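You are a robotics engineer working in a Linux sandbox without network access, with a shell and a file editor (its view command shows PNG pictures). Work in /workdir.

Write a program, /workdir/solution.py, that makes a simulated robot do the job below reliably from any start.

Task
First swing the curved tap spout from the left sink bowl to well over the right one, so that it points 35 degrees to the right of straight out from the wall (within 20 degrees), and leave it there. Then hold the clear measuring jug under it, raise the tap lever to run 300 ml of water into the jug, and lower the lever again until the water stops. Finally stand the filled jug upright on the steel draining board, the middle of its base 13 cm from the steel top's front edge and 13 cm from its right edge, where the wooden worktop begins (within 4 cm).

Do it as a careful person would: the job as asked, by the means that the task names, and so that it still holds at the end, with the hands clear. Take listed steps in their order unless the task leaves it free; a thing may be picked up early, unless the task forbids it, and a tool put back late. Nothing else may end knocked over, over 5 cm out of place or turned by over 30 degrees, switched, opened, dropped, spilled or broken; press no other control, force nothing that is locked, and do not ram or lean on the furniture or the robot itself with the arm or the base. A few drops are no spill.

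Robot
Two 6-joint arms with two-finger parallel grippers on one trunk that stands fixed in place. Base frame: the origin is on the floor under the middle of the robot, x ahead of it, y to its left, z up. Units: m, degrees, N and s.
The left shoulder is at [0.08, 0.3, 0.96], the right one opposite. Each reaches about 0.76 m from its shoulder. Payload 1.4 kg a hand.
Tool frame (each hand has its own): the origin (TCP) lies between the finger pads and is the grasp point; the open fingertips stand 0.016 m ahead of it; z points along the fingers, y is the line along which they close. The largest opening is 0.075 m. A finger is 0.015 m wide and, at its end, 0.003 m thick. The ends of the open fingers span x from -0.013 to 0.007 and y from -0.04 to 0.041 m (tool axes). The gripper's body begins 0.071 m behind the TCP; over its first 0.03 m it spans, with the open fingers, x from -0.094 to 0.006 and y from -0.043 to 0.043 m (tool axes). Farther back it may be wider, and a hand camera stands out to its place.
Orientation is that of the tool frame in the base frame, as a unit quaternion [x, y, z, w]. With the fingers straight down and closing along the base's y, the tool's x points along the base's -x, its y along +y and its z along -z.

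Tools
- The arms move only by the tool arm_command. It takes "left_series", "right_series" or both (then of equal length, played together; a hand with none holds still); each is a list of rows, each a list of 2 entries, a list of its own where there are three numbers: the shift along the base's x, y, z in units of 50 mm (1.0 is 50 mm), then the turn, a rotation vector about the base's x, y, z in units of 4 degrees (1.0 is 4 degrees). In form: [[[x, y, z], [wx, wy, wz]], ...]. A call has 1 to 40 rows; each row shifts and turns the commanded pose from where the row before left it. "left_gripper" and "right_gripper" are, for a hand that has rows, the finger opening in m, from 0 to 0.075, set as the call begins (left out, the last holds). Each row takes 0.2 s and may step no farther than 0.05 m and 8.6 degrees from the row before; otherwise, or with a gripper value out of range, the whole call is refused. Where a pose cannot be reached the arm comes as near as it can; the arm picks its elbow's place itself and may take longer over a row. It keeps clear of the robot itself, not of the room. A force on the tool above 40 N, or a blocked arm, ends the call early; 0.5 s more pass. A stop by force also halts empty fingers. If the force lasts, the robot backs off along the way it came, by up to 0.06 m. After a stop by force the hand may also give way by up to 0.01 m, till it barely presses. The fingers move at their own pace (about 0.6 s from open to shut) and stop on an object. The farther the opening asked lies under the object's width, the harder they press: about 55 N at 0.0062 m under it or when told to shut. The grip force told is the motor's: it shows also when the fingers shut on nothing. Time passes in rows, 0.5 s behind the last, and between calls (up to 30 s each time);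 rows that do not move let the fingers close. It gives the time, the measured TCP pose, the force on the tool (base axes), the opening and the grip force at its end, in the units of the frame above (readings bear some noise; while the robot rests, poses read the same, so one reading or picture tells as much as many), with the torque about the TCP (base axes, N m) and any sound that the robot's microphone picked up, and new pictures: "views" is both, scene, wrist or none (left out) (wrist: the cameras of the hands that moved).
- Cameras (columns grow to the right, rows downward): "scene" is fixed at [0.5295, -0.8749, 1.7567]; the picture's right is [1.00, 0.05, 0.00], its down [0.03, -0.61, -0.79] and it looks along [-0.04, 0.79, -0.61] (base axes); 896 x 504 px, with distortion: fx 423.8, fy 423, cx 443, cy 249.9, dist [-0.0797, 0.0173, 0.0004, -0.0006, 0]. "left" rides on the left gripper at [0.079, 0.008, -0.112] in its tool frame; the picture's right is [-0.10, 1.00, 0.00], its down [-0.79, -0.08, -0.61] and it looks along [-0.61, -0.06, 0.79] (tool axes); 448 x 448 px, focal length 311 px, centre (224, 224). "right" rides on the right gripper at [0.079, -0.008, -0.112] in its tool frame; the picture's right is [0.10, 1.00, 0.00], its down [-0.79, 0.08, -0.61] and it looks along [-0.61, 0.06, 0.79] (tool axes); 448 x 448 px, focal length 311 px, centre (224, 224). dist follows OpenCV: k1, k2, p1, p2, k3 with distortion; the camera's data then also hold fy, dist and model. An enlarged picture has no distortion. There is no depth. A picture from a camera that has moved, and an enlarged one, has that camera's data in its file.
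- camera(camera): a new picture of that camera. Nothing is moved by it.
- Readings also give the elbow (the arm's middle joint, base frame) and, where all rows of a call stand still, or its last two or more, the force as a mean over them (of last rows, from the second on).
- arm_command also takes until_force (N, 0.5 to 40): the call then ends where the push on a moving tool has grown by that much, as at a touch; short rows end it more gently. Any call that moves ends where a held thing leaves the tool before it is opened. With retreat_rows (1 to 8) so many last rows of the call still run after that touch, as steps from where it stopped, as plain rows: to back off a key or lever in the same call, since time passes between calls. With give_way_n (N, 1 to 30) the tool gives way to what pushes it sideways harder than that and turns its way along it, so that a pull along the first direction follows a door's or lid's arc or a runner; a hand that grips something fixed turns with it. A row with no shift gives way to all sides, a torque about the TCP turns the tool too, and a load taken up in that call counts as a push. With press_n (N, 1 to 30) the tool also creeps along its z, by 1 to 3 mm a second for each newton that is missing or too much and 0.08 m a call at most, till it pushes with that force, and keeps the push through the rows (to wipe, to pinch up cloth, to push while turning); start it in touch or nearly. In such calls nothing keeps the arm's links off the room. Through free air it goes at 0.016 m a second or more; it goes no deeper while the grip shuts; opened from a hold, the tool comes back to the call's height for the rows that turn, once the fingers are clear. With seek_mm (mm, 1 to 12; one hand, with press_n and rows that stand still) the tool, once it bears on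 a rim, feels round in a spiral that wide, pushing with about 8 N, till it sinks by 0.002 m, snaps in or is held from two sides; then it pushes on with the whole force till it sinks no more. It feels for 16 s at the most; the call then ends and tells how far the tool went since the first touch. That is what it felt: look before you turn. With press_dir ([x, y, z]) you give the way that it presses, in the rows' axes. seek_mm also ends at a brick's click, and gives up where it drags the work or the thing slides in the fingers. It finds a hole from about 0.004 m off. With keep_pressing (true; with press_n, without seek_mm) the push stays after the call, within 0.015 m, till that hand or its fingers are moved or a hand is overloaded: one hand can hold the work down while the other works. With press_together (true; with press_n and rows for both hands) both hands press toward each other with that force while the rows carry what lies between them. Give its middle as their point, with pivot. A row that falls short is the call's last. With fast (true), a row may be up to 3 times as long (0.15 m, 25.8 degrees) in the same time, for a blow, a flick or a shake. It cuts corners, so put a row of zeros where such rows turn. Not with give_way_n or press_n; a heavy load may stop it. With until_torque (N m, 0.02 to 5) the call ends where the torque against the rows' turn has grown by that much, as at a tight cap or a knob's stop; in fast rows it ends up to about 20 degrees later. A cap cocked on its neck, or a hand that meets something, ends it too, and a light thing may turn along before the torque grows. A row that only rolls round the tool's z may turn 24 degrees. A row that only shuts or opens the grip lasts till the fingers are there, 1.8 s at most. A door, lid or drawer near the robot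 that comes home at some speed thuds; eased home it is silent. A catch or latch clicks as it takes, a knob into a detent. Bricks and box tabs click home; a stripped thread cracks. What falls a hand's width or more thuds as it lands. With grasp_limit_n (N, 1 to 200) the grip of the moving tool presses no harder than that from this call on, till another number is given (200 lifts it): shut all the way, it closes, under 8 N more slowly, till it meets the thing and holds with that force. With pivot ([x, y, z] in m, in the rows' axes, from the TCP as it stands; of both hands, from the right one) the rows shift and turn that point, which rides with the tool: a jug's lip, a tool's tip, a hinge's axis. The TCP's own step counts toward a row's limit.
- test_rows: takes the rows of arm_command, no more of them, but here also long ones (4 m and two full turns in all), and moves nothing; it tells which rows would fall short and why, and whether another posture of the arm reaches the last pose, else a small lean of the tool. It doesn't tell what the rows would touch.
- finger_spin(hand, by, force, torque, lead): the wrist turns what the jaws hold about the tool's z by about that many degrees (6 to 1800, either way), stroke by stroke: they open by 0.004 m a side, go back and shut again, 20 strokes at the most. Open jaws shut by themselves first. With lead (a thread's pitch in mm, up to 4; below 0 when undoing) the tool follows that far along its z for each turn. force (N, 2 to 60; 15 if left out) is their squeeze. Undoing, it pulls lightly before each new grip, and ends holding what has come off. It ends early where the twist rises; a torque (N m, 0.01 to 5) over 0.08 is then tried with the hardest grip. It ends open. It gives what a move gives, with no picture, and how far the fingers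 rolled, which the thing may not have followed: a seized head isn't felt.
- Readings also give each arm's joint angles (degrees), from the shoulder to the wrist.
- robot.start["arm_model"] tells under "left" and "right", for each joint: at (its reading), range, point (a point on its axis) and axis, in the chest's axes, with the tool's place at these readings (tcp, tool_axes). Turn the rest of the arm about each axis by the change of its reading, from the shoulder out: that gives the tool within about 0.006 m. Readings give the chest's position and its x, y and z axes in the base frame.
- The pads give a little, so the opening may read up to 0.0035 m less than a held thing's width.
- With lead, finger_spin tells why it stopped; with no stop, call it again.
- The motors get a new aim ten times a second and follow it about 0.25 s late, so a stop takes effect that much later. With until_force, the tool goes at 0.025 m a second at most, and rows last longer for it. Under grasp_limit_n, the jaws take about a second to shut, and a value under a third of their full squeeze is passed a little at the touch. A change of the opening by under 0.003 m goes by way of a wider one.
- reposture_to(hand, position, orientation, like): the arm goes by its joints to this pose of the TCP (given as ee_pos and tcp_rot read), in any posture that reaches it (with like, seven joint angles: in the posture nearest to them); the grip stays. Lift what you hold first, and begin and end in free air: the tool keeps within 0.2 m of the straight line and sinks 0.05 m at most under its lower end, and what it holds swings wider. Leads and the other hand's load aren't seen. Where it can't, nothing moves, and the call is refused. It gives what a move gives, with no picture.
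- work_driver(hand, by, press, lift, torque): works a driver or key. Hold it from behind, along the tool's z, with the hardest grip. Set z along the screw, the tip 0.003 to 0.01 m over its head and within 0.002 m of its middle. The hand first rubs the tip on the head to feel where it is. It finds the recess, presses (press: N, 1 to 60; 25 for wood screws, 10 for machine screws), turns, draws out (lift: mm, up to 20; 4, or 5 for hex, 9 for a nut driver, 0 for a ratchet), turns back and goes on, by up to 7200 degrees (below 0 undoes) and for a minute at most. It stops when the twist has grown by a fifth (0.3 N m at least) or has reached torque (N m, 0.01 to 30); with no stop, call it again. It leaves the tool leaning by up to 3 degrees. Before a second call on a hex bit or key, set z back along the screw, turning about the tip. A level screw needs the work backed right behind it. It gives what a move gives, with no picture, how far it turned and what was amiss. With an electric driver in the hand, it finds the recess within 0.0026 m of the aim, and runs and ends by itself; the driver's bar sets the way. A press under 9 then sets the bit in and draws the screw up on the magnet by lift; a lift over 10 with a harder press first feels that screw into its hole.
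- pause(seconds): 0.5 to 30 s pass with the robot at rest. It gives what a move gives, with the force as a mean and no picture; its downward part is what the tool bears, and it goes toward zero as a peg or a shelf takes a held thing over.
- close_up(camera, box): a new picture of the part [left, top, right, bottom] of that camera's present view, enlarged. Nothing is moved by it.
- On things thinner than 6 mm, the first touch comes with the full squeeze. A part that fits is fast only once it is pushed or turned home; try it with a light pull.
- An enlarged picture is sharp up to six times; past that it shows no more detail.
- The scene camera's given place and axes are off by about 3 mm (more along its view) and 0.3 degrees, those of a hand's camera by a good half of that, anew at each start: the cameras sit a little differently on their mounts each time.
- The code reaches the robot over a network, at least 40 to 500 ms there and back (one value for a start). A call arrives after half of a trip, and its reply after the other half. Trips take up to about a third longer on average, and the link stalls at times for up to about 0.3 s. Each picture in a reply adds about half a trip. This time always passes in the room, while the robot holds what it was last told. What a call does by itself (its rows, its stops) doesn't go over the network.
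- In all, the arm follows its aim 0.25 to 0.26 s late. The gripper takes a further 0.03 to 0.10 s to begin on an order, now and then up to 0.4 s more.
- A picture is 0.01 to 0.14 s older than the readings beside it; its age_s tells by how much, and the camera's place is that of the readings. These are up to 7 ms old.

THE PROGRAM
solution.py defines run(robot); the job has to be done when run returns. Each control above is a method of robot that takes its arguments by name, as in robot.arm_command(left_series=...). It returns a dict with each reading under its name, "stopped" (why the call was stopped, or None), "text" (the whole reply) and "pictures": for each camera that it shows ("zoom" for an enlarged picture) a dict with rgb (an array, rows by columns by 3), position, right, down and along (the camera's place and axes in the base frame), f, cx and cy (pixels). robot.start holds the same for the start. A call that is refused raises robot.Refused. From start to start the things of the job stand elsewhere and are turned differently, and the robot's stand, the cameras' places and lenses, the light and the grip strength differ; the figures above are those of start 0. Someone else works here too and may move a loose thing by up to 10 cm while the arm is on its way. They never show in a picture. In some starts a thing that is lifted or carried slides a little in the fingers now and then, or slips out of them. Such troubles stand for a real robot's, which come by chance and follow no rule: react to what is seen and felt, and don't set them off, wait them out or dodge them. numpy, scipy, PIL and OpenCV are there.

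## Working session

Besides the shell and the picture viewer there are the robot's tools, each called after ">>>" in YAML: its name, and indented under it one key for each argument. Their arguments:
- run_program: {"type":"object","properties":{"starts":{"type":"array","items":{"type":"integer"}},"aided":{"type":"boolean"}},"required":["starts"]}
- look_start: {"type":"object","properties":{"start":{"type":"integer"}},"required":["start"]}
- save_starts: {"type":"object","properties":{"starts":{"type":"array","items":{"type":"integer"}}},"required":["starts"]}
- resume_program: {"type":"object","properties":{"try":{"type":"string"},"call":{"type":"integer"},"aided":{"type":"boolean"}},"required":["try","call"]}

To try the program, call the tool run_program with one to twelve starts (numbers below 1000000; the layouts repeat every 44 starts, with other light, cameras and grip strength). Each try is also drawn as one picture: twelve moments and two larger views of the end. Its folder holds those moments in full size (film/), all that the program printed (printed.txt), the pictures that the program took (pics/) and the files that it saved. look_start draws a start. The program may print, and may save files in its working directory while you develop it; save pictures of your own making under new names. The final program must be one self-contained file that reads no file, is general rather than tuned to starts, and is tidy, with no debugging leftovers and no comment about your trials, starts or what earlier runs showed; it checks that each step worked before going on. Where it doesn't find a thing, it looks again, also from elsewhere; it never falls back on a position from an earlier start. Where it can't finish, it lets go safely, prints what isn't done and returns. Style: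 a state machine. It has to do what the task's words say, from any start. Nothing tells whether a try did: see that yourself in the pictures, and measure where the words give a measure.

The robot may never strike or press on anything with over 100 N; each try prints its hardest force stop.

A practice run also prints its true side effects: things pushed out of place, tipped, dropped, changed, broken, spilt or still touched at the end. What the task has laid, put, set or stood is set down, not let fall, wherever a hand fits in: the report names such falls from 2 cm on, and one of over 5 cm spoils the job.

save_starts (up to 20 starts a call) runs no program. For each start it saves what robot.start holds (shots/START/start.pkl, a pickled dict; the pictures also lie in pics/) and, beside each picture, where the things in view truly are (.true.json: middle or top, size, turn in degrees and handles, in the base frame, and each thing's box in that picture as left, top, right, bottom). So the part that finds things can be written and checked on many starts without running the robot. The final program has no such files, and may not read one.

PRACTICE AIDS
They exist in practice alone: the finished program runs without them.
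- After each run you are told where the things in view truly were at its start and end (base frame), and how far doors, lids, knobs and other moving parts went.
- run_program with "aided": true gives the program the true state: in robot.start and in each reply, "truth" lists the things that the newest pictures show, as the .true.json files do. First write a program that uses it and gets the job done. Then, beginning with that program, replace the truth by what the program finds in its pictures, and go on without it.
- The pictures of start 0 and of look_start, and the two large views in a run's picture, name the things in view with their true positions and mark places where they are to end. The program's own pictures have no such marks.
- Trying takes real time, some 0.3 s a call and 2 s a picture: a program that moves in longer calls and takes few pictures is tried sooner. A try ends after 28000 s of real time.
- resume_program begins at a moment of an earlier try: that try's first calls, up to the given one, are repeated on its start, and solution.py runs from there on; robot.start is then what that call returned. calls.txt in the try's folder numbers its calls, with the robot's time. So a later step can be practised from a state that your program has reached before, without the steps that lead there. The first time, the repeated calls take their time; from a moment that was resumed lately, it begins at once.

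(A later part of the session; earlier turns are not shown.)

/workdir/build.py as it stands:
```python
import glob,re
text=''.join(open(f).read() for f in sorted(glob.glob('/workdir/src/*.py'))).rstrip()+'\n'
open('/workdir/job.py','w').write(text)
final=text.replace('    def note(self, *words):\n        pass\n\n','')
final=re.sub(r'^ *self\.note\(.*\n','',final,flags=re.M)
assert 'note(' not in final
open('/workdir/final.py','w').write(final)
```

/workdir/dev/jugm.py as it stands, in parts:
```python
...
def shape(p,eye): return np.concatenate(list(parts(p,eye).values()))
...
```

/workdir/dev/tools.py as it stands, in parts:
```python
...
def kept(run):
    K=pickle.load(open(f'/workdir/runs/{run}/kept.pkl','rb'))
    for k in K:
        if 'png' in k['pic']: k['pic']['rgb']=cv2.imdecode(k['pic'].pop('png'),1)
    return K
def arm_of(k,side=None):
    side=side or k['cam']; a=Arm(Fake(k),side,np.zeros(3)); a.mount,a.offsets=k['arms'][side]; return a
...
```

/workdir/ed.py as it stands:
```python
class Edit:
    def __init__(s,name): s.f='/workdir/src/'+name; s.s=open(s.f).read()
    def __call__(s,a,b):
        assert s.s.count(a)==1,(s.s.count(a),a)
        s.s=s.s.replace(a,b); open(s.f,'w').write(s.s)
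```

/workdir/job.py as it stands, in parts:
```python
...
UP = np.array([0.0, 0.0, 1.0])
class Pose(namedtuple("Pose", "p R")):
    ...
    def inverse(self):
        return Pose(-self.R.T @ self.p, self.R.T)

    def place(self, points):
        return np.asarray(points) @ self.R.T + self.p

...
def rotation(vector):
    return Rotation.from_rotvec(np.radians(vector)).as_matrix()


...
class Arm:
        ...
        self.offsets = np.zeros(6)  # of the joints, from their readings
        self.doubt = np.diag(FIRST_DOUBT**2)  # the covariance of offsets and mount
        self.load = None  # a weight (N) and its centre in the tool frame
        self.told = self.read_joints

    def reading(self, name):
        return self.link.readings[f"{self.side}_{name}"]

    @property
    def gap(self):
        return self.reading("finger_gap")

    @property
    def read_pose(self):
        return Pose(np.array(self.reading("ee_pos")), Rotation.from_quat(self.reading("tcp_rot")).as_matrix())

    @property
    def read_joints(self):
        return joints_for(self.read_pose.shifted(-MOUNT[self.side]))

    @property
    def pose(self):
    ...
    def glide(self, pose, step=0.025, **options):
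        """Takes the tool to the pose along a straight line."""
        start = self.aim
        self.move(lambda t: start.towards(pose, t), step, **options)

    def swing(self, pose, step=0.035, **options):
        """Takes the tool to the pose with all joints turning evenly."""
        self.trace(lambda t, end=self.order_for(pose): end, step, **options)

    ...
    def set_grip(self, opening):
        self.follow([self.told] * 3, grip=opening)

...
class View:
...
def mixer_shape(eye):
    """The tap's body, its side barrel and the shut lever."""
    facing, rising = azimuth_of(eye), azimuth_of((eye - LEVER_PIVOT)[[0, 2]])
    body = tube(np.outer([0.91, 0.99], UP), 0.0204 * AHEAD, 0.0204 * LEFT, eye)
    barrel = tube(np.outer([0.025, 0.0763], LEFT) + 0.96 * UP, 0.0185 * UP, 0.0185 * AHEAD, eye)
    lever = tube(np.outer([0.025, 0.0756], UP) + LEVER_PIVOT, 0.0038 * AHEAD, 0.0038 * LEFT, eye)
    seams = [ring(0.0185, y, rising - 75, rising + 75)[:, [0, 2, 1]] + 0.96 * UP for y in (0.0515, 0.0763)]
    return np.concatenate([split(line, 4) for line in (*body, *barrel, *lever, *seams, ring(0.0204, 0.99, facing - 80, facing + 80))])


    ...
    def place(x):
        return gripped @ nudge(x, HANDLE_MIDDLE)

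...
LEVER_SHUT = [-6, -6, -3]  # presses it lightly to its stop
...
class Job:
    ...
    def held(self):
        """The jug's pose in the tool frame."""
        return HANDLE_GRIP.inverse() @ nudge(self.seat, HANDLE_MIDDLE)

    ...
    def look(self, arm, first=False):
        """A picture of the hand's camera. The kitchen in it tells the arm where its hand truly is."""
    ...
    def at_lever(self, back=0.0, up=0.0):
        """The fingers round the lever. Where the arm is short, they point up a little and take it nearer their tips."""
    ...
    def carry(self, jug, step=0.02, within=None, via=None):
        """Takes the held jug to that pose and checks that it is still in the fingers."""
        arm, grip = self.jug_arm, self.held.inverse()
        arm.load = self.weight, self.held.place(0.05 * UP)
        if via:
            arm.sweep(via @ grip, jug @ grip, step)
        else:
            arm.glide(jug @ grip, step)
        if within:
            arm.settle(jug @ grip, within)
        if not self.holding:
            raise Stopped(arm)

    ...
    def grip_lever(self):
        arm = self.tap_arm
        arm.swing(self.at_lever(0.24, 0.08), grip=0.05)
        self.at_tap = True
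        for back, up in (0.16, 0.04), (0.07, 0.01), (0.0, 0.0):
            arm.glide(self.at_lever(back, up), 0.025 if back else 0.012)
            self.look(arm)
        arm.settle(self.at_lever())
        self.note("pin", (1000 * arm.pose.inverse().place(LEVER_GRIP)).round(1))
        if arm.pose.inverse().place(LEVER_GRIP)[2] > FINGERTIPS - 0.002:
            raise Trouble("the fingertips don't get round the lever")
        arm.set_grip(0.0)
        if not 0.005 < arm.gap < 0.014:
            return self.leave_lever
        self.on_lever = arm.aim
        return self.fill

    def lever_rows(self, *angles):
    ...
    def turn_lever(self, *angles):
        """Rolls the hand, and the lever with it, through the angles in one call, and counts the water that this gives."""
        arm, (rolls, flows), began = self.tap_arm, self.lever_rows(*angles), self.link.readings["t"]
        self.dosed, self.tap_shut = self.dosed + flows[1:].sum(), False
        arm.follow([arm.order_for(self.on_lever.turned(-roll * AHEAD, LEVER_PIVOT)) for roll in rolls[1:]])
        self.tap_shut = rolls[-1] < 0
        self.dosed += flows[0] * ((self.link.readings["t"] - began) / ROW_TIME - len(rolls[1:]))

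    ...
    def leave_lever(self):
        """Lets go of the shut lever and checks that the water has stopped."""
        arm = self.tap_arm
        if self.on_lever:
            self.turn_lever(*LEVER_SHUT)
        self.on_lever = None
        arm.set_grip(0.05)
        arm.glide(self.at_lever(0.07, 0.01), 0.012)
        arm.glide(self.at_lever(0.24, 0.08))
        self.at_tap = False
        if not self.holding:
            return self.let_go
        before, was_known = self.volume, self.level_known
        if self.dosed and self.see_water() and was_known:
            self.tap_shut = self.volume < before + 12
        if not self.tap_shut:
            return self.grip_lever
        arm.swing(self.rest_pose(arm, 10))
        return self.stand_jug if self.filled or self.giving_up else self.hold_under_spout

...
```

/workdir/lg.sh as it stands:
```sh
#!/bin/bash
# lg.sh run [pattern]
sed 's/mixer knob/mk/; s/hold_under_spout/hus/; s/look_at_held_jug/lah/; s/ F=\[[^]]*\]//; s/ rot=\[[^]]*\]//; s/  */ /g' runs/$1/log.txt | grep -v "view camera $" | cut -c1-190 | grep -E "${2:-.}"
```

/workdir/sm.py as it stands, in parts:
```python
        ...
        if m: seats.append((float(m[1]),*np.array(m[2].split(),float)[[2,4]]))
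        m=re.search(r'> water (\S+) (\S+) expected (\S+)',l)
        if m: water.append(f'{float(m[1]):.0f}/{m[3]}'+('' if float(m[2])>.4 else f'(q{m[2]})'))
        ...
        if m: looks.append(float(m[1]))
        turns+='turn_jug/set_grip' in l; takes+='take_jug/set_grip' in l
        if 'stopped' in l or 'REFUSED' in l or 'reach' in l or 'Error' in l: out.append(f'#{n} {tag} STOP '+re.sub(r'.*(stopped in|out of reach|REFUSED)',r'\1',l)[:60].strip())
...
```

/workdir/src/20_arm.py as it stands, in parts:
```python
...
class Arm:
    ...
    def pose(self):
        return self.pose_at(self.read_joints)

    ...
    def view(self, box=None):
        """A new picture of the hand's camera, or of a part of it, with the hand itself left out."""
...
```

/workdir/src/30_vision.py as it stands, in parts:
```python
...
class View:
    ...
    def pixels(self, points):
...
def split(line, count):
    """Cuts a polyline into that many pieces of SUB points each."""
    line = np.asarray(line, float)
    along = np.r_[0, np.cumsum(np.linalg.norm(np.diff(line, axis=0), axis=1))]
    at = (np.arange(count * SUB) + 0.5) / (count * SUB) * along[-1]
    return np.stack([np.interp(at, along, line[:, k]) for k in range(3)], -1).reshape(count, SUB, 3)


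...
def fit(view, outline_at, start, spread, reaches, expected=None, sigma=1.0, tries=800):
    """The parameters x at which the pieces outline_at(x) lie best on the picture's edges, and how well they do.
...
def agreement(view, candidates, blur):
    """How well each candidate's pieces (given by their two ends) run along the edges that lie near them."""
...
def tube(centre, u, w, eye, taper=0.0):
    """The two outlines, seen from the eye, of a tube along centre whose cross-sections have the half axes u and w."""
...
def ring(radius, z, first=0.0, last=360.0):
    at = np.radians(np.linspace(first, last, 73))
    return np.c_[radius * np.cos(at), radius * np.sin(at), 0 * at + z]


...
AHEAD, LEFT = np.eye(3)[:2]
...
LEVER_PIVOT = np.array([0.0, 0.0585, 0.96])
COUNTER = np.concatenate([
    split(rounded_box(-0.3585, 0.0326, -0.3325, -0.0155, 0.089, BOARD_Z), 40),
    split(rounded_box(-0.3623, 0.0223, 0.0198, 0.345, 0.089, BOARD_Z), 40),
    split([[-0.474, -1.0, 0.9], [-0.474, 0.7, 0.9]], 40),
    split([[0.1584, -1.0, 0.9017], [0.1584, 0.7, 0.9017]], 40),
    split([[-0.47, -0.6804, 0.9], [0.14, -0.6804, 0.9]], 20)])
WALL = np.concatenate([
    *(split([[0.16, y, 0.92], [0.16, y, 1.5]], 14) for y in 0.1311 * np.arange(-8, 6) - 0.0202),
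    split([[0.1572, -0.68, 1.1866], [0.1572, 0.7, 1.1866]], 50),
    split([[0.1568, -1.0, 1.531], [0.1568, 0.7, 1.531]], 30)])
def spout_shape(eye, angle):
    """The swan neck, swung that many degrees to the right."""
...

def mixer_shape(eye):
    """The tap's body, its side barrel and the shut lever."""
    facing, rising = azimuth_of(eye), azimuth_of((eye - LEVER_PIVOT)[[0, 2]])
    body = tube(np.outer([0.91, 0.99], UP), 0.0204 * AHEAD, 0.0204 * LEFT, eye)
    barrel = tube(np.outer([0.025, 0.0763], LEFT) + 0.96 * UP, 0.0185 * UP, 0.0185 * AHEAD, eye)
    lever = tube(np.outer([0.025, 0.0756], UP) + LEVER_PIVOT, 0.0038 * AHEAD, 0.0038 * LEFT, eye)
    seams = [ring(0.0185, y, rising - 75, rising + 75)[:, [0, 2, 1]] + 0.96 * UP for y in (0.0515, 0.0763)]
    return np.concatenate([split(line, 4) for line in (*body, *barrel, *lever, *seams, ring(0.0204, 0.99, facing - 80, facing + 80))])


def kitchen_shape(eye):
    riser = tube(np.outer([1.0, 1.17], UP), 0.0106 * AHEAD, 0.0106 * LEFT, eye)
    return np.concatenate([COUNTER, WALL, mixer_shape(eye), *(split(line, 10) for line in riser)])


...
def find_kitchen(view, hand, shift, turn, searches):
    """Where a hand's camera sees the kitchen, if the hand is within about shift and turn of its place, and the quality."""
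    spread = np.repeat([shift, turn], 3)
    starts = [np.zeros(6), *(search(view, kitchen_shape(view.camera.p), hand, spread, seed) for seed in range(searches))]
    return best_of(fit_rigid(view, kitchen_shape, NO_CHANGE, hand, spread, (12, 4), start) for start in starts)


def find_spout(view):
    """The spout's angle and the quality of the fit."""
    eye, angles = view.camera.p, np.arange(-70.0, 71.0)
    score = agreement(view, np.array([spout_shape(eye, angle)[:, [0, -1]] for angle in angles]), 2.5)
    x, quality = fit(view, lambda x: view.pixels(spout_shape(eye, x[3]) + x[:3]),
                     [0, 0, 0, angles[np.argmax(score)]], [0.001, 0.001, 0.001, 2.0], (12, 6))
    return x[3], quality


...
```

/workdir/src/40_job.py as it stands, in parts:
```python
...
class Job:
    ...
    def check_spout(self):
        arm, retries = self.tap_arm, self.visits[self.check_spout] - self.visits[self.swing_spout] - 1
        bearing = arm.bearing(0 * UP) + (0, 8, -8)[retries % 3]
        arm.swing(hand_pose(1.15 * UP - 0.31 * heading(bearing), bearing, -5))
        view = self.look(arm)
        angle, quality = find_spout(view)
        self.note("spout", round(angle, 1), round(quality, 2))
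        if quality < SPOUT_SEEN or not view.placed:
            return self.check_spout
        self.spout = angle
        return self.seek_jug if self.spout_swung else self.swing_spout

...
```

View /workdir/v/a.png

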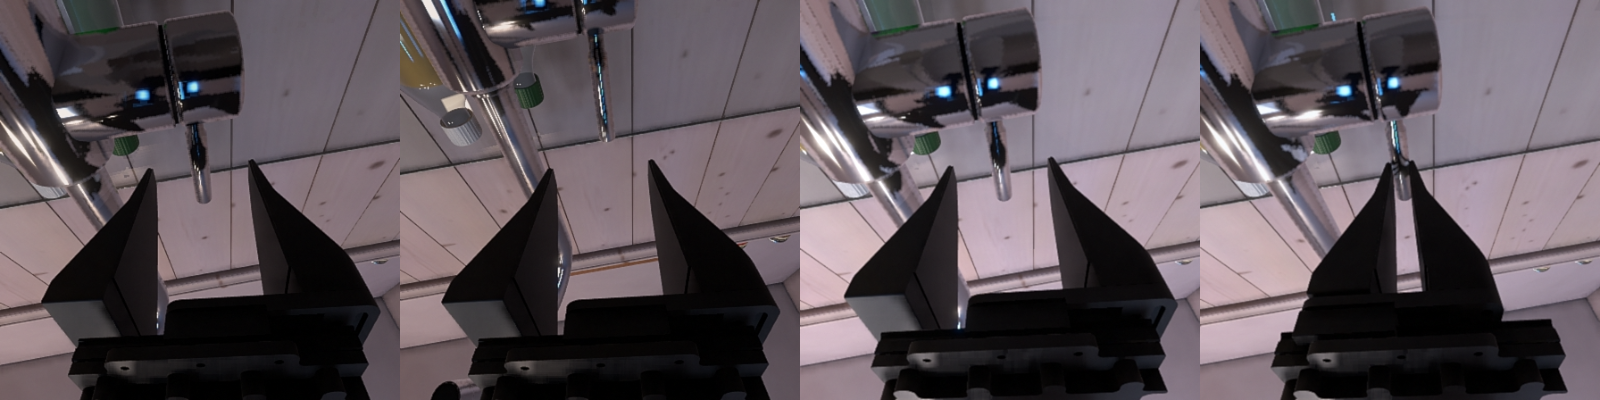

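```bash
cd /workdir && cp dev/wrapper.py solution.py; python3 - <<'EOF'
from ed import Edit
rep=Edit('30_vision.py')
rep('''def mixer_shape(eye):
    """The tap's body, its side barrel and the shut lever."""
''','''def lever_shape(eye, angle):
    """The thin lever, raised by that many degrees from where it is shut."""
    _, sideways, along = rotation(-angle * AHEAD).T
    lines = tube(np.outer([0.025, 0.0756], along) + LEVER_PIVOT, 0.0038 * AHEAD, 0.0038 * sideways, eye)
    return np.concatenate([split(line, 4) for line in lines])


def mixer_shape(eye):
    """The tap's body and its side barrel."""
''')
rep('''    lever = tube(np.outer([0.025, 0.0756], UP) + LEVER_PIVOT, 0.0038 * AHEAD, 0.0038 * LEFT, eye)
''','')
rep('''    return np.concatenate([split(line, 4) for line in (*body, *barrel, *lever, *seams, ring(0.0204, 0.99, facing - 80, facing + 80))])
''','''    top = ring(0.0204, 0.99, facing - 80, facing + 80)
    return np.concatenate([split(line, 4) for line in (*body, *barrel, *seams, top)])
''')
rep("[COUNTER, WALL, mixer_shape(eye), *(","[COUNTER, WALL, mixer_shape(eye), lever_shape(eye, 0), *(")
rep('''def find_spout(view):
    """The spout's angle and the quality of the fit."""
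    eye, angles = view.camera.p, np.arange(-70.0, 71.0)
    score = agreement(view, np.array([spout_shape(eye, angle)[:, [0, -1]] for angle in angles]), 2.5)
    x, quality = fit(view, lambda x: view.pixels(spout_shape(eye, x[3]) + x[:3]),
''','''def find_angle(view, shape, least, most):
    """The angle of the spout or the lever, and the quality of the fit."""
    eye, angles = view.camera.p, np.arange(least, most + 1.0)
    score = agreement(view, np.array([shape(eye, angle)[:, [0, -1]] for angle in angles]), 2.5)
    x, quality = fit(view, lambda x: view.pixels(shape(eye, x[3]) + x[:3]),
''')
rep=Edit('40_job.py')
rep("find_spout(view)","find_angle(view, spout_shape, -70, 70)")
EOF
python3 build.py; cat > t52.py <<'EOF'
import sys; sys.path.insert(0,'dev')
from tools import *
def one(run):
    out=[]
    for k in kept(run):
        if k['cam']=='left' and k['tag'].startswith(('grip_lever','seek','leave')):
            a=arm_of(k); back=-a.pose.p[0]
            if back>0.1 or a.gap<0.03: continue
            v=a.view(); P,ql=find_kitchen(v,a.pose.p,0.005,0.8,0); v.camera=P.inverse()@v.camera
            ang,q=find_angle(v,lever_shape,-3,35); T=k['truth']
            out.append((back,ang,q,T.get('tap lever',{}).get('now',0),T.get('tap mixer knob',{}).get('now',0)))
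    return out
runs=[r for r in sorted(os.listdir('runs')) if any(r.startswith(a) for a in sys.argv[1:]) and os.path.exists(f'runs/{r}/kept.pkl')]
a=np.array(sum(Pool(2).map(one,runs),[]))
for near in True,False:
    b=a[((a[:,0]<0.04)==near)&(np.abs(a[:,3])<0.5)&(np.abs(a[:,4])<3)]; print(near,len(b),np.sort(b[:,1]).round(1),np.percentile(b[:,2],[0,10,50]).round(2))
print(a[(a[:,3]>0.5)].round(2))
EOF
python3 t52.py 035 036 037 040 043
```

```text
True 35 [-1.9 -0.2 -0.1 -0.   0.   0.   0.   0.   0.   0.1  0.2  0.4  0.5  0.6  0.7  0.7  0.8  0.8  0.8  0.9  0.9  1.   1.   1.   1.   1.1  1.1  1.1  1.3  1.4  1.5  1.6  1.7  2.2  2.8] [0.11 0.12 0.15]
False 33 [-4.2 -3.5 -3.  -2.5 -2.1 -0.8 -0.6 -0.1 -0.1 -0.   0.5  0.7  0.8  1.   1.   1.   1.   1.   1.1  1.2  1.3  1.3  1.6  1.6  1.6  1.9  2.   2.3  2.4  2.6  2.7  2.9  2.9] [0.07 0.1  0.14]
[[ 0.06  3.81  0.12  4.   -9.9 ]
 [ 0.02  4.    0.14  4.   -9.9 ]
 [ 0.06  4.15  0.14  4.   -9.9 ]
 [ 0.02  1.83  0.14  4.   -9.9 ]
 [ 0.02  2.46  0.15  4.   -9.9 ]
 [ 0.06  2.85  0.19  4.   -9.9 ]
 [ 0.02  1.03  0.14  4.   -9.9 ]
 [ 0.02  1.24  0.19  4.   -9.9 ]
 [ 0.06  1.    0.22  4.   -9.9 ]
 [ 0.02  2.93  0.17  4.   -9.9 ]
 [ 0.02  1.    0.2   4.   -9.9 ]]
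```

```bash
cd /workdir && python3 - <<'EOF'
from ed import Edit
rep=Edit('30_vision.py')
rep('''def lever_shape(eye, angle):
    """The thin lever, raised by that many degrees from where it is shut."""
    _, sideways, along = rotation(-angle * AHEAD).T
    lines = tube(np.outer([0.025, 0.0756], along) + LEVER_PIVOT, 0.0038 * AHEAD, 0.0038 * sideways, eye)
    return np.concatenate([split(line, 4) for line in lines])


def mixer_shape(eye):
    """The tap's body and its side barrel."""
''','''def mixer_shape(eye):
    """The tap's body, its side barrel and the shut lever."""
''')
rep('''    seams = [''','''    lever = tube(np.outer([0.025, 0.0756], UP) + LEVER_PIVOT, 0.0038 * AHEAD, 0.0038 * LEFT, eye)
    seams = [''')
rep("(*body, *barrel, *seams, top)","(*body, *barrel, *lever, *seams, top)")
rep(" lever_shape(eye, 0), *("," *(")
rep('''def find_angle(view, shape, least, most):
    """The angle of the spout or the lever, and the quality of the fit."""
    eye, angles = view.camera.p, np.arange(least, most + 1.0)
    score = agreement(view, np.array([shape(eye, angle)[:, [0, -1]] for angle in angles]), 2.5)
    x, quality = fit(view, lambda x: view.pixels(shape(eye, x[3]) + x[:3]),
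''','''def find_spout(view):
    """The spout's angle and the quality of the fit."""
    eye, angles = view.camera.p, np.arange(-70.0, 71.0)
    score = agreement(view, np.array([spout_shape(eye, angle)[:, [0, -1]] for angle in angles]), 2.5)
    x, quality = fit(view, lambda x: view.pixels(spout_shape(eye, x[3]) + x[:3]),
''')
rep=Edit('40_job.py')
rep("find_angle(view, spout_shape, -70, 70)","find_spout(view)")
rep('''    @property
    def well_held(self):''','''    @property
    def has_lever(self):
        return 0.005 < self.tap_arm.gap < 0.014

    @property
    def well_held(self):''')
rep('''        arm = self.tap_arm
        arm.swing(self.at_lever(0.24, 0.08), grip=0.05)
        self.at_tap = True
        for back, up in (0.16, 0.04), (0.07, 0.01), (0.0, 0.0):
            arm.glide(self.at_lever(back, up), 0.025 if back else 0.012)
            self.look(arm)
''','''        """Shuts the fingers on the lever, but not with their very tips: it could slip out with the water running."""
        arm = self.tap_arm
        if not self.at_tap:
            arm.swing(self.at_lever(0.24, 0.08), grip=0.05)
            self.at_tap = True
            for back, up in (0.16, 0.04), (0.07, 0.01):
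                arm.glide(self.at_lever(back, up))
                self.look(arm)
        arm.glide(self.at_lever(), 0.012)
        self.look(arm)
''')
rep("FINGERTIPS - 0.002","FINGERTIPS - 0.004")
rep("if not 0.005 < arm.gap < 0.014:","if not self.has_lever:")
rep('''        self.on_lever = arm.aim
        return self.fill
''','''        self.on_lever = arm.aim
        return self.fill if self.tap_shut else self.leave_lever
''')
rep("self.tap_shut = rolls[-1] < 0\n","self.tap_shut = rolls[-1] < 0 and self.has_lever\n")
rep('''self.held.place(0.05 * UP)
        return self.fill
''','''self.held.place(0.05 * UP)
        return self.fill if self.tap_shut else self.leave_lever
''')
rep('''        if self.on_lever:
            self.turn_lever(*LEVER_SHUT)
        self.on_lever = None
        arm.set_grip(0.05)
''','''        if self.on_lever and self.has_lever:
            self.turn_lever(*LEVER_SHUT)
        self.on_lever = None
        arm.set_grip(0.05)
        if not self.tap_shut:
            return self.grip_lever
''')
EOF
python3 build.py && python3 -c "import job"; sed -n '/def grip_lever/,/def stand_jug/p' job.py
```

```text
    def grip_lever(self):
        """Shuts the fingers on the lever, but not with their very tips: it could slip out with the water running."""
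        arm = self.tap_arm
        if not self.at_tap:
            arm.swing(self.at_lever(0.24, 0.08), grip=0.05)
            self.at_tap = True
            for back, up in (0.16, 0.04), (0.07, 0.01):
                arm.glide(self.at_lever(back, up))
                self.look(arm)
        arm.glide(self.at_lever(), 0.012)
        self.look(arm)
        arm.settle(self.at_lever())
        self.note("pin", (1000 * arm.pose.inverse().place(LEVER_GRIP)).round(1))
        if arm.pose.inverse().place(LEVER_GRIP)[2] > FINGERTIPS - 0.004:
            raise Trouble("the fingertips don't get round the lever")
        arm.set_grip(0.0)
        if not self.has_lever:
            return self.leave_lever
        self.on_lever = arm.aim
        return self.fill if self.tap_shut else self.leave_lever

    def lever_rows(self, *angles):
        """The hand's roll about the lever's pivot now and after each row, and the water (ml) that a row gives there."""
        rolls = [-turn_between(self.on_lever, self.tap_arm.aim) @ AHEAD]
        for angle in angles:
            rolls += [*np.linspace(rolls[-1], angle, int(abs(angle - rolls[-1]) / 7.2) + 2)[1:]]
        return rolls, LEVER_FLOW * np.maximum(np.array(rolls) - LEVER_PLAY, 0)

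    def turn_lever(self, *angles):
        """Rolls the hand, and the lever with it, through the angles in one call, and counts the water that this gives."""
        arm, (rolls, flows), began = self.tap_arm, self.lever_rows(*angles), self.link.readings["t"]
        self.dosed, self.tap_shut = self.dosed + flows[1:].sum(), False
        arm.follow([arm.order_for(self.on_lever.turned(-roll * AHEAD, LEVER_PIVOT)) for roll in rolls[1:]])
        self.tap_shut = rolls[-1] < 0 and self.has_lever
        self.dosed += flows[0] * ((self.link.readings["t"] - began) / ROW_TIME - len(rolls[1:]))

    def fill(self):
        """Reads the level and runs the water in a burst that falls a little short of what is missing."""
        if not self.level_known:
            self.see_water()
        missing = VOLUME - self.likely_volume
        if missing < 7 or self.giving_up or not self.well_held or self.stream_offset() > STREAM_ROOM:
            return self.leave_lever
        if self.dosed > 2.5 * VOLUME:
            raise Trouble("the water in the jug doesn't rise as it should")
        if self.dosed == 0:
            self.turn_lever(22, 22)
            self.turn_lever(*LEVER_SHUT)
        else:
            dose = min(130, max(0.8 * missing, missing - 5)) / self.gain
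            bursts = [[16 if dose > 30 else 12] * rows + LEVER_SHUT for rows in range(2, 25)]
            self.turn_lever(*min(bursts, key=lambda burst: abs(self.lever_rows(*burst)[1].sum() - dose)))
        self.note("dosed", round(self.dosed), round(self.gain, 2))
        self.jug_arm.load = self.weight, self.held.place(0.05 * UP)
        return self.fill if self.tap_shut else self.leave_lever

    def leave_lever(self):
        """Lets go of the shut lever and checks that the water has stopped."""
        arm = self.tap_arm
        if self.on_lever and self.has_lever:
            self.turn_lever(*LEVER_SHUT)
        self.on_lever = None
        arm.set_grip(0.05)
        if not self.tap_shut:
            return self.grip_lever
        arm.glide(self.at_lever(0.07, 0.01), 0.012)
        arm.glide(self.at_lever(0.24, 0.08))
        self.at_tap = False
        if not self.holding:
            return self.let_go
        before, was_known = self.volume, self.level_known
        if self.dosed and self.see_water() and was_known:
            self.tap_shut = self.volume < before + 12
        if not self.tap_shut:
            return self.grip_lever
        arm.swing(self.rest_pose(arm, 10))
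        return self.stand_jug if self.filled or self.giving_up else self.hold_under_spout

    # ---- states: standing the jug

    def stand_jug(self):
```

>>> run_program:
  starts: [44,46,47,48,49,51,52,53,54,55,57,58]
  aided: true

```text
start 44: the program ran to its end; ended at 193 s after 94 calls; force stops 0; side effects: none; picture: runs/044_start44/film.png
truly, at the start (base frame, m): tap spout middle [0.753, 0.264, 1.173], turned to -45.0 degrees (shut 35.0, open -45.0); measuring jug middle [0.559, -0.337, 0.969], turned -93.0 degrees; steel draining board top [0.515, -0.27, 0.897], turned -90.0 degrees; power button middle [0.331, -0.463, 0.79], slid to -0.0 (shut 0.0, open 0.002); tumbler middle [0.52, -0.71, 0.946], turned -90.0 degrees
truly, at the end (base frame, m): tap spout middle [0.747, 0.198, 1.173], turned to 34.2 degrees (shut 35.0, open -45.0); measuring jug middle [0.425, -0.32, 0.969], turned 154.0 degrees; tap lever middle [0.791, 0.287, 1.007], turned to -0.0 degrees (shut 0.0, open 32.0)
truly, parts that move: tap spout turns from 35 (shut) to -45 (open) degrees: -45 at the start, -45 to 34.2 on the way, 34.2 at the end; power button slides from 0 (shut) to 2 (open) mm: -0 at the start, -0 to -0 on the way, -0 at the end; tap lever turns from 0 (shut) to 32 (open) degrees: 0 at the start, 0 to 18.4 on the way, -0 at the end; tap mixer knob turns from 0 (shut) to 60 (open) degrees: 0 at the start, -1 to 0 on the way, -1 at the end
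Done: the jug holds 303 ml.

start 46: the program ran to its end; ended at 173 s after 78 calls; force stops 0; side effects: none; picture: runs/044_start46/film.png
truly, at the start (base frame, m): tap spout middle [0.753, 0.114, 1.173], turned to -45.0 degrees (shut 35.0, open -45.0); measuring jug middle [0.528, -0.5, 0.969], turned 136.0 degrees; steel draining board top [0.515, -0.42, 0.897], turned -90.0 degrees; power button middle [0.331, -0.614, 0.79], slid to -0.0 (shut 0.0, open 0.002)
truly, at the end (base frame, m): tap spout middle [0.747, 0.049, 1.173], turned to 33.7 degrees (shut 35.0, open -45.0); measuring jug middle [0.427, -0.461, 0.969], turned 133.0 degrees
truly, parts that move: tap spout turns from 35 (shut) to -45 (open) degrees: -45 at the start, -45 to 33.7 on the way, 33.7 at the end; power button slides from 0 (shut) to 2 (open) mm: -0 at the start, -0 to -0 on the way, -0 at the end; tap lever turns from 0 (shut) to 32 (open) degrees: 0 at the start, 0 to 19.4 on the way, -0 at the end; tap mixer knob turns from 0 (shut) to 60 (open) degrees: 0 at the start, -1.5 to 0.1 on the way, -1.3 at the end
Done: the jug holds 294 ml.

start 47: the program ran to its end; ended at 190 s after 93 calls; force stops 0; side effects: none; picture: runs/044_start47/film.png
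truly, at the start (base frame, m): tap spout middle [0.753, 0.114, 1.173], turned to -45.0 degrees (shut 35.0, open -45.0); measuring jug middle [0.505, -0.46, 0.969], turned 50.0 degrees; steel draining board top [0.515, -0.42, 0.897], turned -90.0 degrees; power button middle [0.331, -0.614, 0.79], slid to -0.0 (shut 0.0, open 0.002)
truly, at the end (base frame, m): tap spout middle [0.748, 0.048, 1.173], turned to 35.3 degrees (shut 35.0, open -45.0); measuring jug middle [0.425, -0.461, 0.969], turned 133.0 degrees; steel draining board top [0.515, -0.42, 0.897], turned -90.0 degrees
truly, parts that move: tap spout turns from 35 (shut) to -45 (open) degrees: -45 at the start, -45 to 35.3 on the way, 35.3 at the end; power button slides from 0 (shut) to 2 (open) mm: -0 at the start, -0 to -0 on the way, -0 at the end; tap lever turns from 0 (shut) to 32 (open) degrees: 0 at the start, 0 to 18.5 on the way, -0 at the end; tap mixer knob turns from 0 (shut) to 60 (open) degrees: 0 at the start, -2.4 to 0 on the way, -2.4 at the end
Done: the jug holds 298 ml.

start 48: the program ran to its end; ended at 200 s after 90 calls; force stops 0; side effects: none; picture: runs/044_start48/film.png
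truly, at the start (base frame, m): tap spout middle [0.753, 0.114, 1.173], turned to -45.0 degrees (shut 35.0, open -45.0); measuring jug middle [0.41, -0.476, 0.969], turned -124.0 degrees; steel draining board top [0.515, -0.42, 0.897], turned -90.0 degrees; power button middle [0.331, -0.614, 0.79], slid to -0.0 (shut 0.0, open 0.002)
truly, at the end (base frame, m): tap spout middle [0.747, 0.049, 1.173], turned to 33.9 degrees (shut 35.0, open -45.0); measuring jug middle [0.426, -0.462, 0.969], turned 135.0 degrees
truly, parts that move: tap spout turns from 35 (shut) to -45 (open) degrees: -45 at the start, -45 to 33.9 on the way, 33.9 at the end; power button slides from 0 (shut) to 2 (open) mm: -0 at the start, -0 to -0 on the way, -0 at the end; tap lever turns from 0 (shut) to 32 (open) degrees: 0 at the start, 0 to 18.5 on the way, -0 at the end; tap mixer knob turns from 0 (shut) to 60 (open) degrees: 0 at the start, -2.1 to 0 on the way, -2.1 at the end
Done: the jug holds 298 ml.

start 49: the program ran to its end; ended at 468 s after 205 calls; force stops 0; side effects: none; picture: runs/044_start49/film.png
truly, at the start (base frame, m): tap spout middle [0.753, 0.114, 1.173], turned to -45.0 degrees (shut 35.0, open -45.0); measuring jug middle [0.44, -0.419, 0.969], turned 137.0 degrees; steel draining board top [0.515, -0.42, 0.897], turned -90.0 degrees; power button middle [0.331, -0.614, 0.79], slid to -0.0 (shut 0.0, open 0.002)
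truly, at the end (base frame, m): tap spout middle [0.748, 0.048, 1.173], turned to 35.2 degrees (shut 35.0, open -45.0); measuring jug middle [0.43, -0.464, 0.969], turned 132.0 degrees; steel draining board top [0.515, -0.42, 0.897], turned -90.0 degrees
truly, parts that move: tap spout turns from 35 (shut) to -45 (open) degrees: -45 at the start, -45 to 35.2 on the way, 35.2 at the end; power button slides from 0 (shut) to 2 (open) mm: -0 at the start, -0 to -0 on the way, -0 at the end; tap lever turns from 0 (shut) to 32 (open) degrees: 0 at the start, 0 to 18.9 on the way, -0 at the end; tap mixer knob turns from 0 (shut) to 60 (open) degrees: 0 at the start, -3.4 to 0.1 on the way, -3.4 at the end
Done: the jug holds 309 ml.

start 51: the program ran to its end; ended at 166 s after 81 calls; force stops 0; side effects: none; picture: runs/044_start51/film.png
truly, at the start (base frame, m): tap spout middle [0.753, 0.164, 1.173], turned to -45.0 degrees (shut 35.0, open -45.0); measuring jug middle [0.455, -0.401, 0.969], turned -150.0 degrees; power button middle [0.331, -0.564, 0.79], slid to -0.0 (shut 0.0, open 0.002)
truly, at the end (base frame, m): tap spout middle [0.747, 0.098, 1.173], turned to 34.4 degrees (shut 35.0, open -45.0); measuring jug middle [0.427, -0.413, 0.969], turned 140.0 degrees; steel draining board top [0.515, -0.37, 0.897], turned -90.0 degrees
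truly, parts that move: tap spout turns from 35 (shut) to -45 (open) degrees: -45 at the start, -45 to 34.4 on the way, 34.4 at the end; power button slides from 0 (shut) to 2 (open) mm: -0 at the start, -0 to -0 on the way, -0 at the end; tap lever turns from 0 (shut) to 32 (open) degrees: 0 at the start, 0 to 18.8 on the way, -0 at the end; tap mixer knob turns from 0 (shut) to 60 (open) degrees: 0 at the start, -1.5 to 0 on the way, -1.5 at the end
Done: the jug holds 311 ml.

start 52: the program ran to its end; ended at 154 s after 79 calls; force stops 0; side effects: none; picture: runs/044_start52/film.png
truly, at the start (base frame, m): tap spout middle [0.753, 0.164, 1.173], turned to -45.0 degrees (shut 35.0, open -45.0); measuring jug middle [0.478, -0.263, 0.969], turned 174.0 degrees; steel draining board top [0.515, -0.37, 0.897], turned -90.0 degrees; power button middle [0.331, -0.564, 0.79], slid to -0.0 (shut 0.0, open 0.002)
truly, at the end (base frame, m): tap spout middle [0.747, 0.099, 1.173], turned to 33.5 degrees (shut 35.0, open -45.0); measuring jug middle [0.423, -0.414, 0.969], turned 138.0 degrees; steel draining board top [0.515, -0.37, 0.897], turned -90.0 degrees
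truly, parts that move: tap spout turns from 35 (shut) to -45 (open) degrees: -45 at the start, -45 to 33.5 on the way, 33.5 at the end; power button slides from 0 (shut) to 2 (open) mm: -0 at the start, -0 to -0 on the way, -0 at the end; tap lever turns from 0 (shut) to 32 (open) degrees: 0 at the start, 0 to 18.2 on the way, -0 at the end; tap mixer knob turns from 0 (shut) to 60 (open) degrees: 0 at the start, -2.2 to 0 on the way, -1.9 at the end
Done: the jug holds 296 ml.

start 53: the program ran to its end; ended at 235 s after 103 calls; force stops 0; side effects: none; picture: runs/044_start53/film.png
truly, at the start (base frame, m): tap spout middle [0.753, 0.164, 1.173], turned to -45.0 degrees (shut 35.0, open -45.0); measuring jug middle [0.449, -0.376, 0.969], turned 36.0 degrees; steel draining board top [0.515, -0.37, 0.897], turned -90.0 degrees; power button middle [0.331, -0.564, 0.79], slid to -0.0 (shut 0.0, open 0.002)
truly, at the end (base frame, m): tap spout middle [0.748, 0.098, 1.173], turned to 35.0 degrees (shut 35.0, open -45.0); measuring jug middle [0.421, -0.415, 0.969], turned 140.0 degrees; steel draining board top [0.515, -0.37, 0.897], turned -90.0 degrees
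truly, parts that move: tap spout turns from 35 (shut) to -45 (open) degrees: -45 at the start, -45 to 35 on the way, 35 at the end; power button slides from 0 (shut) to 2 (open) mm: -0 at the start, -0 to -0 on the way, -0 at the end; tap lever turns from 0 (shut) to 32 (open) degrees: 0 at the start, 0 to 18.3 on the way, -0 at the end; tap mixer knob turns from 0 (shut) to 60 (open) degrees: 0 at the start, -1.7 to 0 on the way, -1.6 at the end
Done: the jug holds 303 ml.

start 54: the program ran to its end; ended at 214 s after 103 calls; force stops 0; side effects: none; picture: runs/044_start54/film.png
truly, at the start (base frame, m): tap spout middle [0.753, 0.164, 1.173], turned to -45.0 degrees (shut 35.0, open -45.0); measuring jug middle [0.488, -0.409, 0.969], turned -4.0 degrees; steel draining board top [0.515, -0.37, 0.897], turned -90.0 degrees; power button middle [0.331, -0.564, 0.79], slid to -0.0 (shut 0.0, open 0.002)
truly, at the end (base frame, m): tap spout middle [0.747, 0.099, 1.173], turned to 33.9 degrees (shut 35.0, open -45.0); measuring jug middle [0.424, -0.413, 0.969], turned 139.0 degrees; steel draining board top [0.515, -0.37, 0.897], turned -90.0 degrees
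truly, parts that move: tap spout turns from 35 (shut) to -45 (open) degrees: -45 at the start, -45 to 33.9 on the way, 33.9 at the end; power button slides from 0 (shut) to 2 (open) mm: -0 at the start, -0 to -0 on the way, -0 at the end; tap lever turns from 0 (shut) to 32 (open) degrees: 0 at the start, 0 to 18.7 on the way, -0 at the end; tap mixer knob turns from 0 (shut) to 60 (open) degrees: 0 at the start, -1.5 to 0 on the way, -1.5 at the end
Done: the jug holds 294 ml.

start 55: the program ran to its end; ended at 222 s after 113 calls; force stops 0; side effects: none; picture: runs/044_start55/film.png
truly, at the start (base frame, m): tap spout middle [0.753, 0.164, 1.173], turned to -45.0 degrees (shut 35.0, open -45.0); measuring jug middle [0.57, -0.323, 0.969], turned 83.0 degrees; steel draining board top [0.515, -0.37, 0.897], turned -90.0 degrees; power button middle [0.331, -0.564, 0.79], slid to -0.0 (shut 0.0, open 0.002)
truly, at the end (base frame, m): tap spout middle [0.748, 0.097, 1.173], turned to 35.8 degrees (shut 35.0, open -45.0); measuring jug middle [0.425, -0.412, 0.969], turned 140.0 degrees; steel draining board top [0.515, -0.37, 0.897], turned -90.0 degrees
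truly, parts that move: tap spout turns from 35 (shut) to -45 (open) degrees: -45 at the start, -45 to 35.8 on the way, 35.8 at the end; power button slides from 0 (shut) to 2 (open) mm: -0 at the start, -0 to -0 on the way, -0 at the end; tap lever turns from 0 (shut) to 32 (open) degrees: 0 at the start, 0 to 18.7 on the way, -0 at the end; tap mixer knob turns from 0 (shut) to 60 (open) degrees: 0 at the start, -2.7 to 0 on the way, -2.6 at the end
Done: the jug holds 297 ml.

start 57: the program ran to its end; ended at 194 s after 92 calls; force stops 0; side effects: none; picture: runs/044_start57/film.png
truly, at the start (base frame, m): tap spout middle [0.753, 0.164, 1.173], turned to -45.0 degrees (shut 35.0, open -45.0); measuring jug middle [0.476, -0.41, 0.969], turned 67.0 degrees; steel draining board top [0.515, -0.37, 0.897], turned -90.0 degrees; power button middle [0.331, -0.564, 0.79], slid to -0.0 (shut 0.0, open 0.002)
truly, at the end (base frame, m): tap spout middle [0.748, 0.098, 1.173], turned to 35.3 degrees (shut 35.0, open -45.0); measuring jug middle [0.423, -0.413, 0.969], turned 142.0 degrees; steel draining board top [0.515, -0.37, 0.897], turned -90.0 degrees
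truly, parts that move: tap spout turns from 35 (shut) to -45 (open) degrees: -45 at the start, -45 to 35.3 on the way, 35.3 at the end; power button slides from 0 (shut) to 2 (open) mm: -0 at the start, -0 to -0 on the way, -0 at the end; tap lever turns from 0 (shut) to 32 (open) degrees: 0 at the start, 0 to 18.1 on the way, -0 at the end; tap mixer knob turns from 0 (shut) to 60 (open) degrees: 0 at the start, -0.3 to 0.4 on the way, 0.1 at the end
Done: the jug holds 301 ml.

start 58: the program ran to its end; ended at 166 s after 76 calls; force stops 0; side effects: none; picture: runs/044_start58/film.png
truly, at the start (base frame, m): tap spout middle [0.753, 0.164, 1.173], turned to -45.0 degrees (shut 35.0, open -45.0); measuring jug middle [0.579, -0.37, 0.969], turned 144.0 degrees; steel draining board top [0.515, -0.37, 0.897], turned -90.0 degrees; power button middle [0.331, -0.564, 0.79], slid to -0.0 (shut 0.0, open 0.002)
truly, at the end (base frame, m): tap spout middle [0.747, 0.099, 1.173], turned to 34.0 degrees (shut 35.0, open -45.0); measuring jug middle [0.428, -0.411, 0.969], turned 140.0 degrees; steel draining board top [0.515, -0.37, 0.897], turned -90.0 degrees
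truly, parts that move: tap spout turns from 35 (shut) to -45 (open) degrees: -45 at the start, -45 to 34 on the way, 34 at the end; power button slides from 0 (shut) to 2 (open) mm: -0 at the start, -0 to -0 on the way, -0 at the end; tap lever turns from 0 (shut) to 32 (open) degrees: 0 at the start, 0 to 18.3 on the way, -0 at the end; tap mixer knob turns from 0 (shut) to 60 (open) degrees: 0 at the start, -1.4 to 0 on the way, -1.4 at the end
Done: the jug holds 296 ml.
```

```bash
cd /workdir && python3 sm.py 044; grep -h '> pin' runs/044*/log.txt | tr -s ' ' | tr '\n' ' '; echo; ./lg.sh 044_start49 '> (seat|water|dosed)|take_jug/set_grip|let_go/set_grip|grip_lever/set_grip' | sed -E 's/ (r|l) at=.*//; s/> seat ([0-9.]+) \[ ?\S+ \S+ (\S+) \S+ (\S+) .*/s\1:\2,\3/; s/\/set_grip//; s/t=[0-9.]+ //; s/ expected /\//' | tr '\n' ' ' | sed 's/#/\n#/g'
```

```text
044_start44 n94 turns 1 takes 1 jugq 0.17-0.21 seatq 0.16 z-5 tip-3 tilt13 looks<.16: 1/19 water 86/80 223/214 290/297 303/303 303/303 dosed 282
044_start46 n78 turns 0 takes 1 jugq 0.24-0.25 seatq 0.19 z-4 tip-0 tilt10 looks<.16: 0/17 water 94/92 239/225 298/295 294/298 dosed 274
044_start47 n93 turns 1 takes 1 jugq 0.19-0.23 seatq 0.17 z-7 tip-0 tilt10 looks<.16: 0/19 water 86/80 229/214 285/297 299/298 298/299 dosed 275
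044_start48 n90 turns 1 takes 1 jugq 0.22-0.24 seatq 0.17 z-6 tip0 tilt10 looks<.16: 0/19 water 94/86 224/224 300/297 298/300 dosed 276
044_start49 n205 turns 0 takes 4 jugq 0.20-0.23 seatq 0.08 z-21 tip-18 tilt26 looks<.16: 0/47 water 97/92 228/224 282/292(q0.23) 277/292(q0.2) 299/304(q0.09) 309/304 dosed 286
      #142 leave_lever STOP out of reach, approached as far as the arm can': 'row 1 (row
044_start51 n81 turns 0 takes 1 jugq 0.22-0.24 seatq 0.14 z-2 tip-6 tilt18 looks<.16: 0/17 water 86/86 230/215 292/294 310/305 311/310 dosed 288
044_start52 n79 turns 0 takes 1 jugq 0.23-0.25 seatq 0.19 z-4 tip-2 tilt12 looks<.16: 0/17 water 82/80 226/213 285/298 299/298 296/299 dosed 290
044_start53 n103 turns 2 takes 1 jugq 0.21-0.23 seatq 0.16 z-8 tip0 tilt12 looks<.16: 0/21 water 96/92 229/229 303/299 303/303 dosed 289
044_start54 n103 turns 2 takes 1 jugq 0.21-0.22 seatq 0.17 z-8 tip-0 tilt9 looks<.16: 0/21 water 88/80 219/218 299/292(q0.4) 294/299 dosed 270
044_start55 n113 turns 1 takes 1 jugq 0.21-0.23 seatq 0.18 z-2 tip-1 tilt11 looks<.16: 0/23 water 84/92 243/212 295/291 278/295 299/295 297/299 dosed 290
044_start57 n92 turns 1 takes 1 jugq 0.22-0.24 seatq 0.19 z-6 tip0 tilt10 looks<.16: 0/19 water 82/80 218/213 300/296 301/300 dosed 285
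044_start58 n76 turns 0 takes 1 jugq 0.19-0.21 seatq 0.18 z0 tip-1 tilt11 looks<.16: 0/17 water 86/86 221/215 300/298 296/300 dosed 291
 > pin [-0.6 -0.4 -5. ]  > pin [-3.5 -0.1 -5.2]  > pin [ 0.8 -0.5 -5.1]  > pin [-2. 0.3 -4.3]  > pin [ 0.3 0.4 -5.7]  > pin [ 0.2 -1.9 -5. ]  > pin [ 0.2 2.4 -4.9]  > pin [-3.5 0.4 -5.1]  > pin [ 1.7 -0.3 -4.7]  > pin [ 3.1 -0.2 -4.1]  > pin [ 3.2 -0.6 -5.3]  > pin [ 0.5 0.1 -5.1]  > pin [ 0.9 -0.1 -5.9]  > pin [-4.5 0.1 0.2]  > pin [ 2. -1.2 -4.7] 

#26 take_jug  s0.21:-4.1,0.9  s0.2:-4.1,1.6  s0.18:-4.,-8.9  s0.14:-2.8,-13.1  s0.15:-2.9,-13.1  s0.23:-4.7,-12.8 
#39 let_go 
#48 take_jug  s0.2:-2.8,1.4  s0.2:-2.8,1.4  s0.21:-3.4,1.6  s0.2:-3.9,2. 
#65 grip_lever  > dosed 92 1.0  s0.24:-3.4,1.8  s0.24:-1.6,0.6  > water 97.0 0.6/92  > dosed 213 1.04  s0.24:-2.4,0.6  s0.25:-1.1,0.1  > water 227.93680000767037 0.55/224  > dosed 274 1.06  s0.17:-1.6,-14.5  s0.17:-1.6,-14.5  s0.16:1.6,-16.  s0.17:1.6,-16.  s0.17:1.8,-16.1  s0.17:2.,-16.4  s0.17:-0.6,-17.5 
#97 let_go 
#106 take_jug  s0.2:-2.7,0.8  s0.1:-3.2,-0.2  s0.1:-3.6,-0.2  > water 282.31680001534073 0.23/292  s0.12:-3.6,0.2  s0.12:-5.8,1.5  > water 276.9368000076704 0.2/292  s0.12:-5.5,1.2  s0.08:-4.7,-0.9  s0.08:-7.7,-1.9 
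#130 grip_lever  s0.1:-5.4,0.3  s0.08:-8.,-2.4  > dosed 286 1.06  s0.09:-4.9,0.6  s0.1:-5.3,0.8  s0.09:-3.4,0.1  > water 298.9368000076704 0.09/304  s0.1:-4.3,0.3  s0.09:-4.4,0.7  s0.09:-3.8,0.3 
#159 grip_lever  s0.1:-7.2,-2.1  s0.11:-15.7,-5.  s0.12:-16.6,-6.5  s0.13:-17.,-6.  s0.11:-16.9,-9.3  s0.12:-11.9,-8.3  s0.2:-21.,-9.1 
#180 let_go 
#189 take_jug  s0.21:-6.6,1.9  s0.23:-7.2,1.9  s0.21:-7.1,2.2  > water 309.17120001534073 0.53/304  s0.22:-7.3,2.1  s0.19:-7.4,2.1 
#200 let_go 
```

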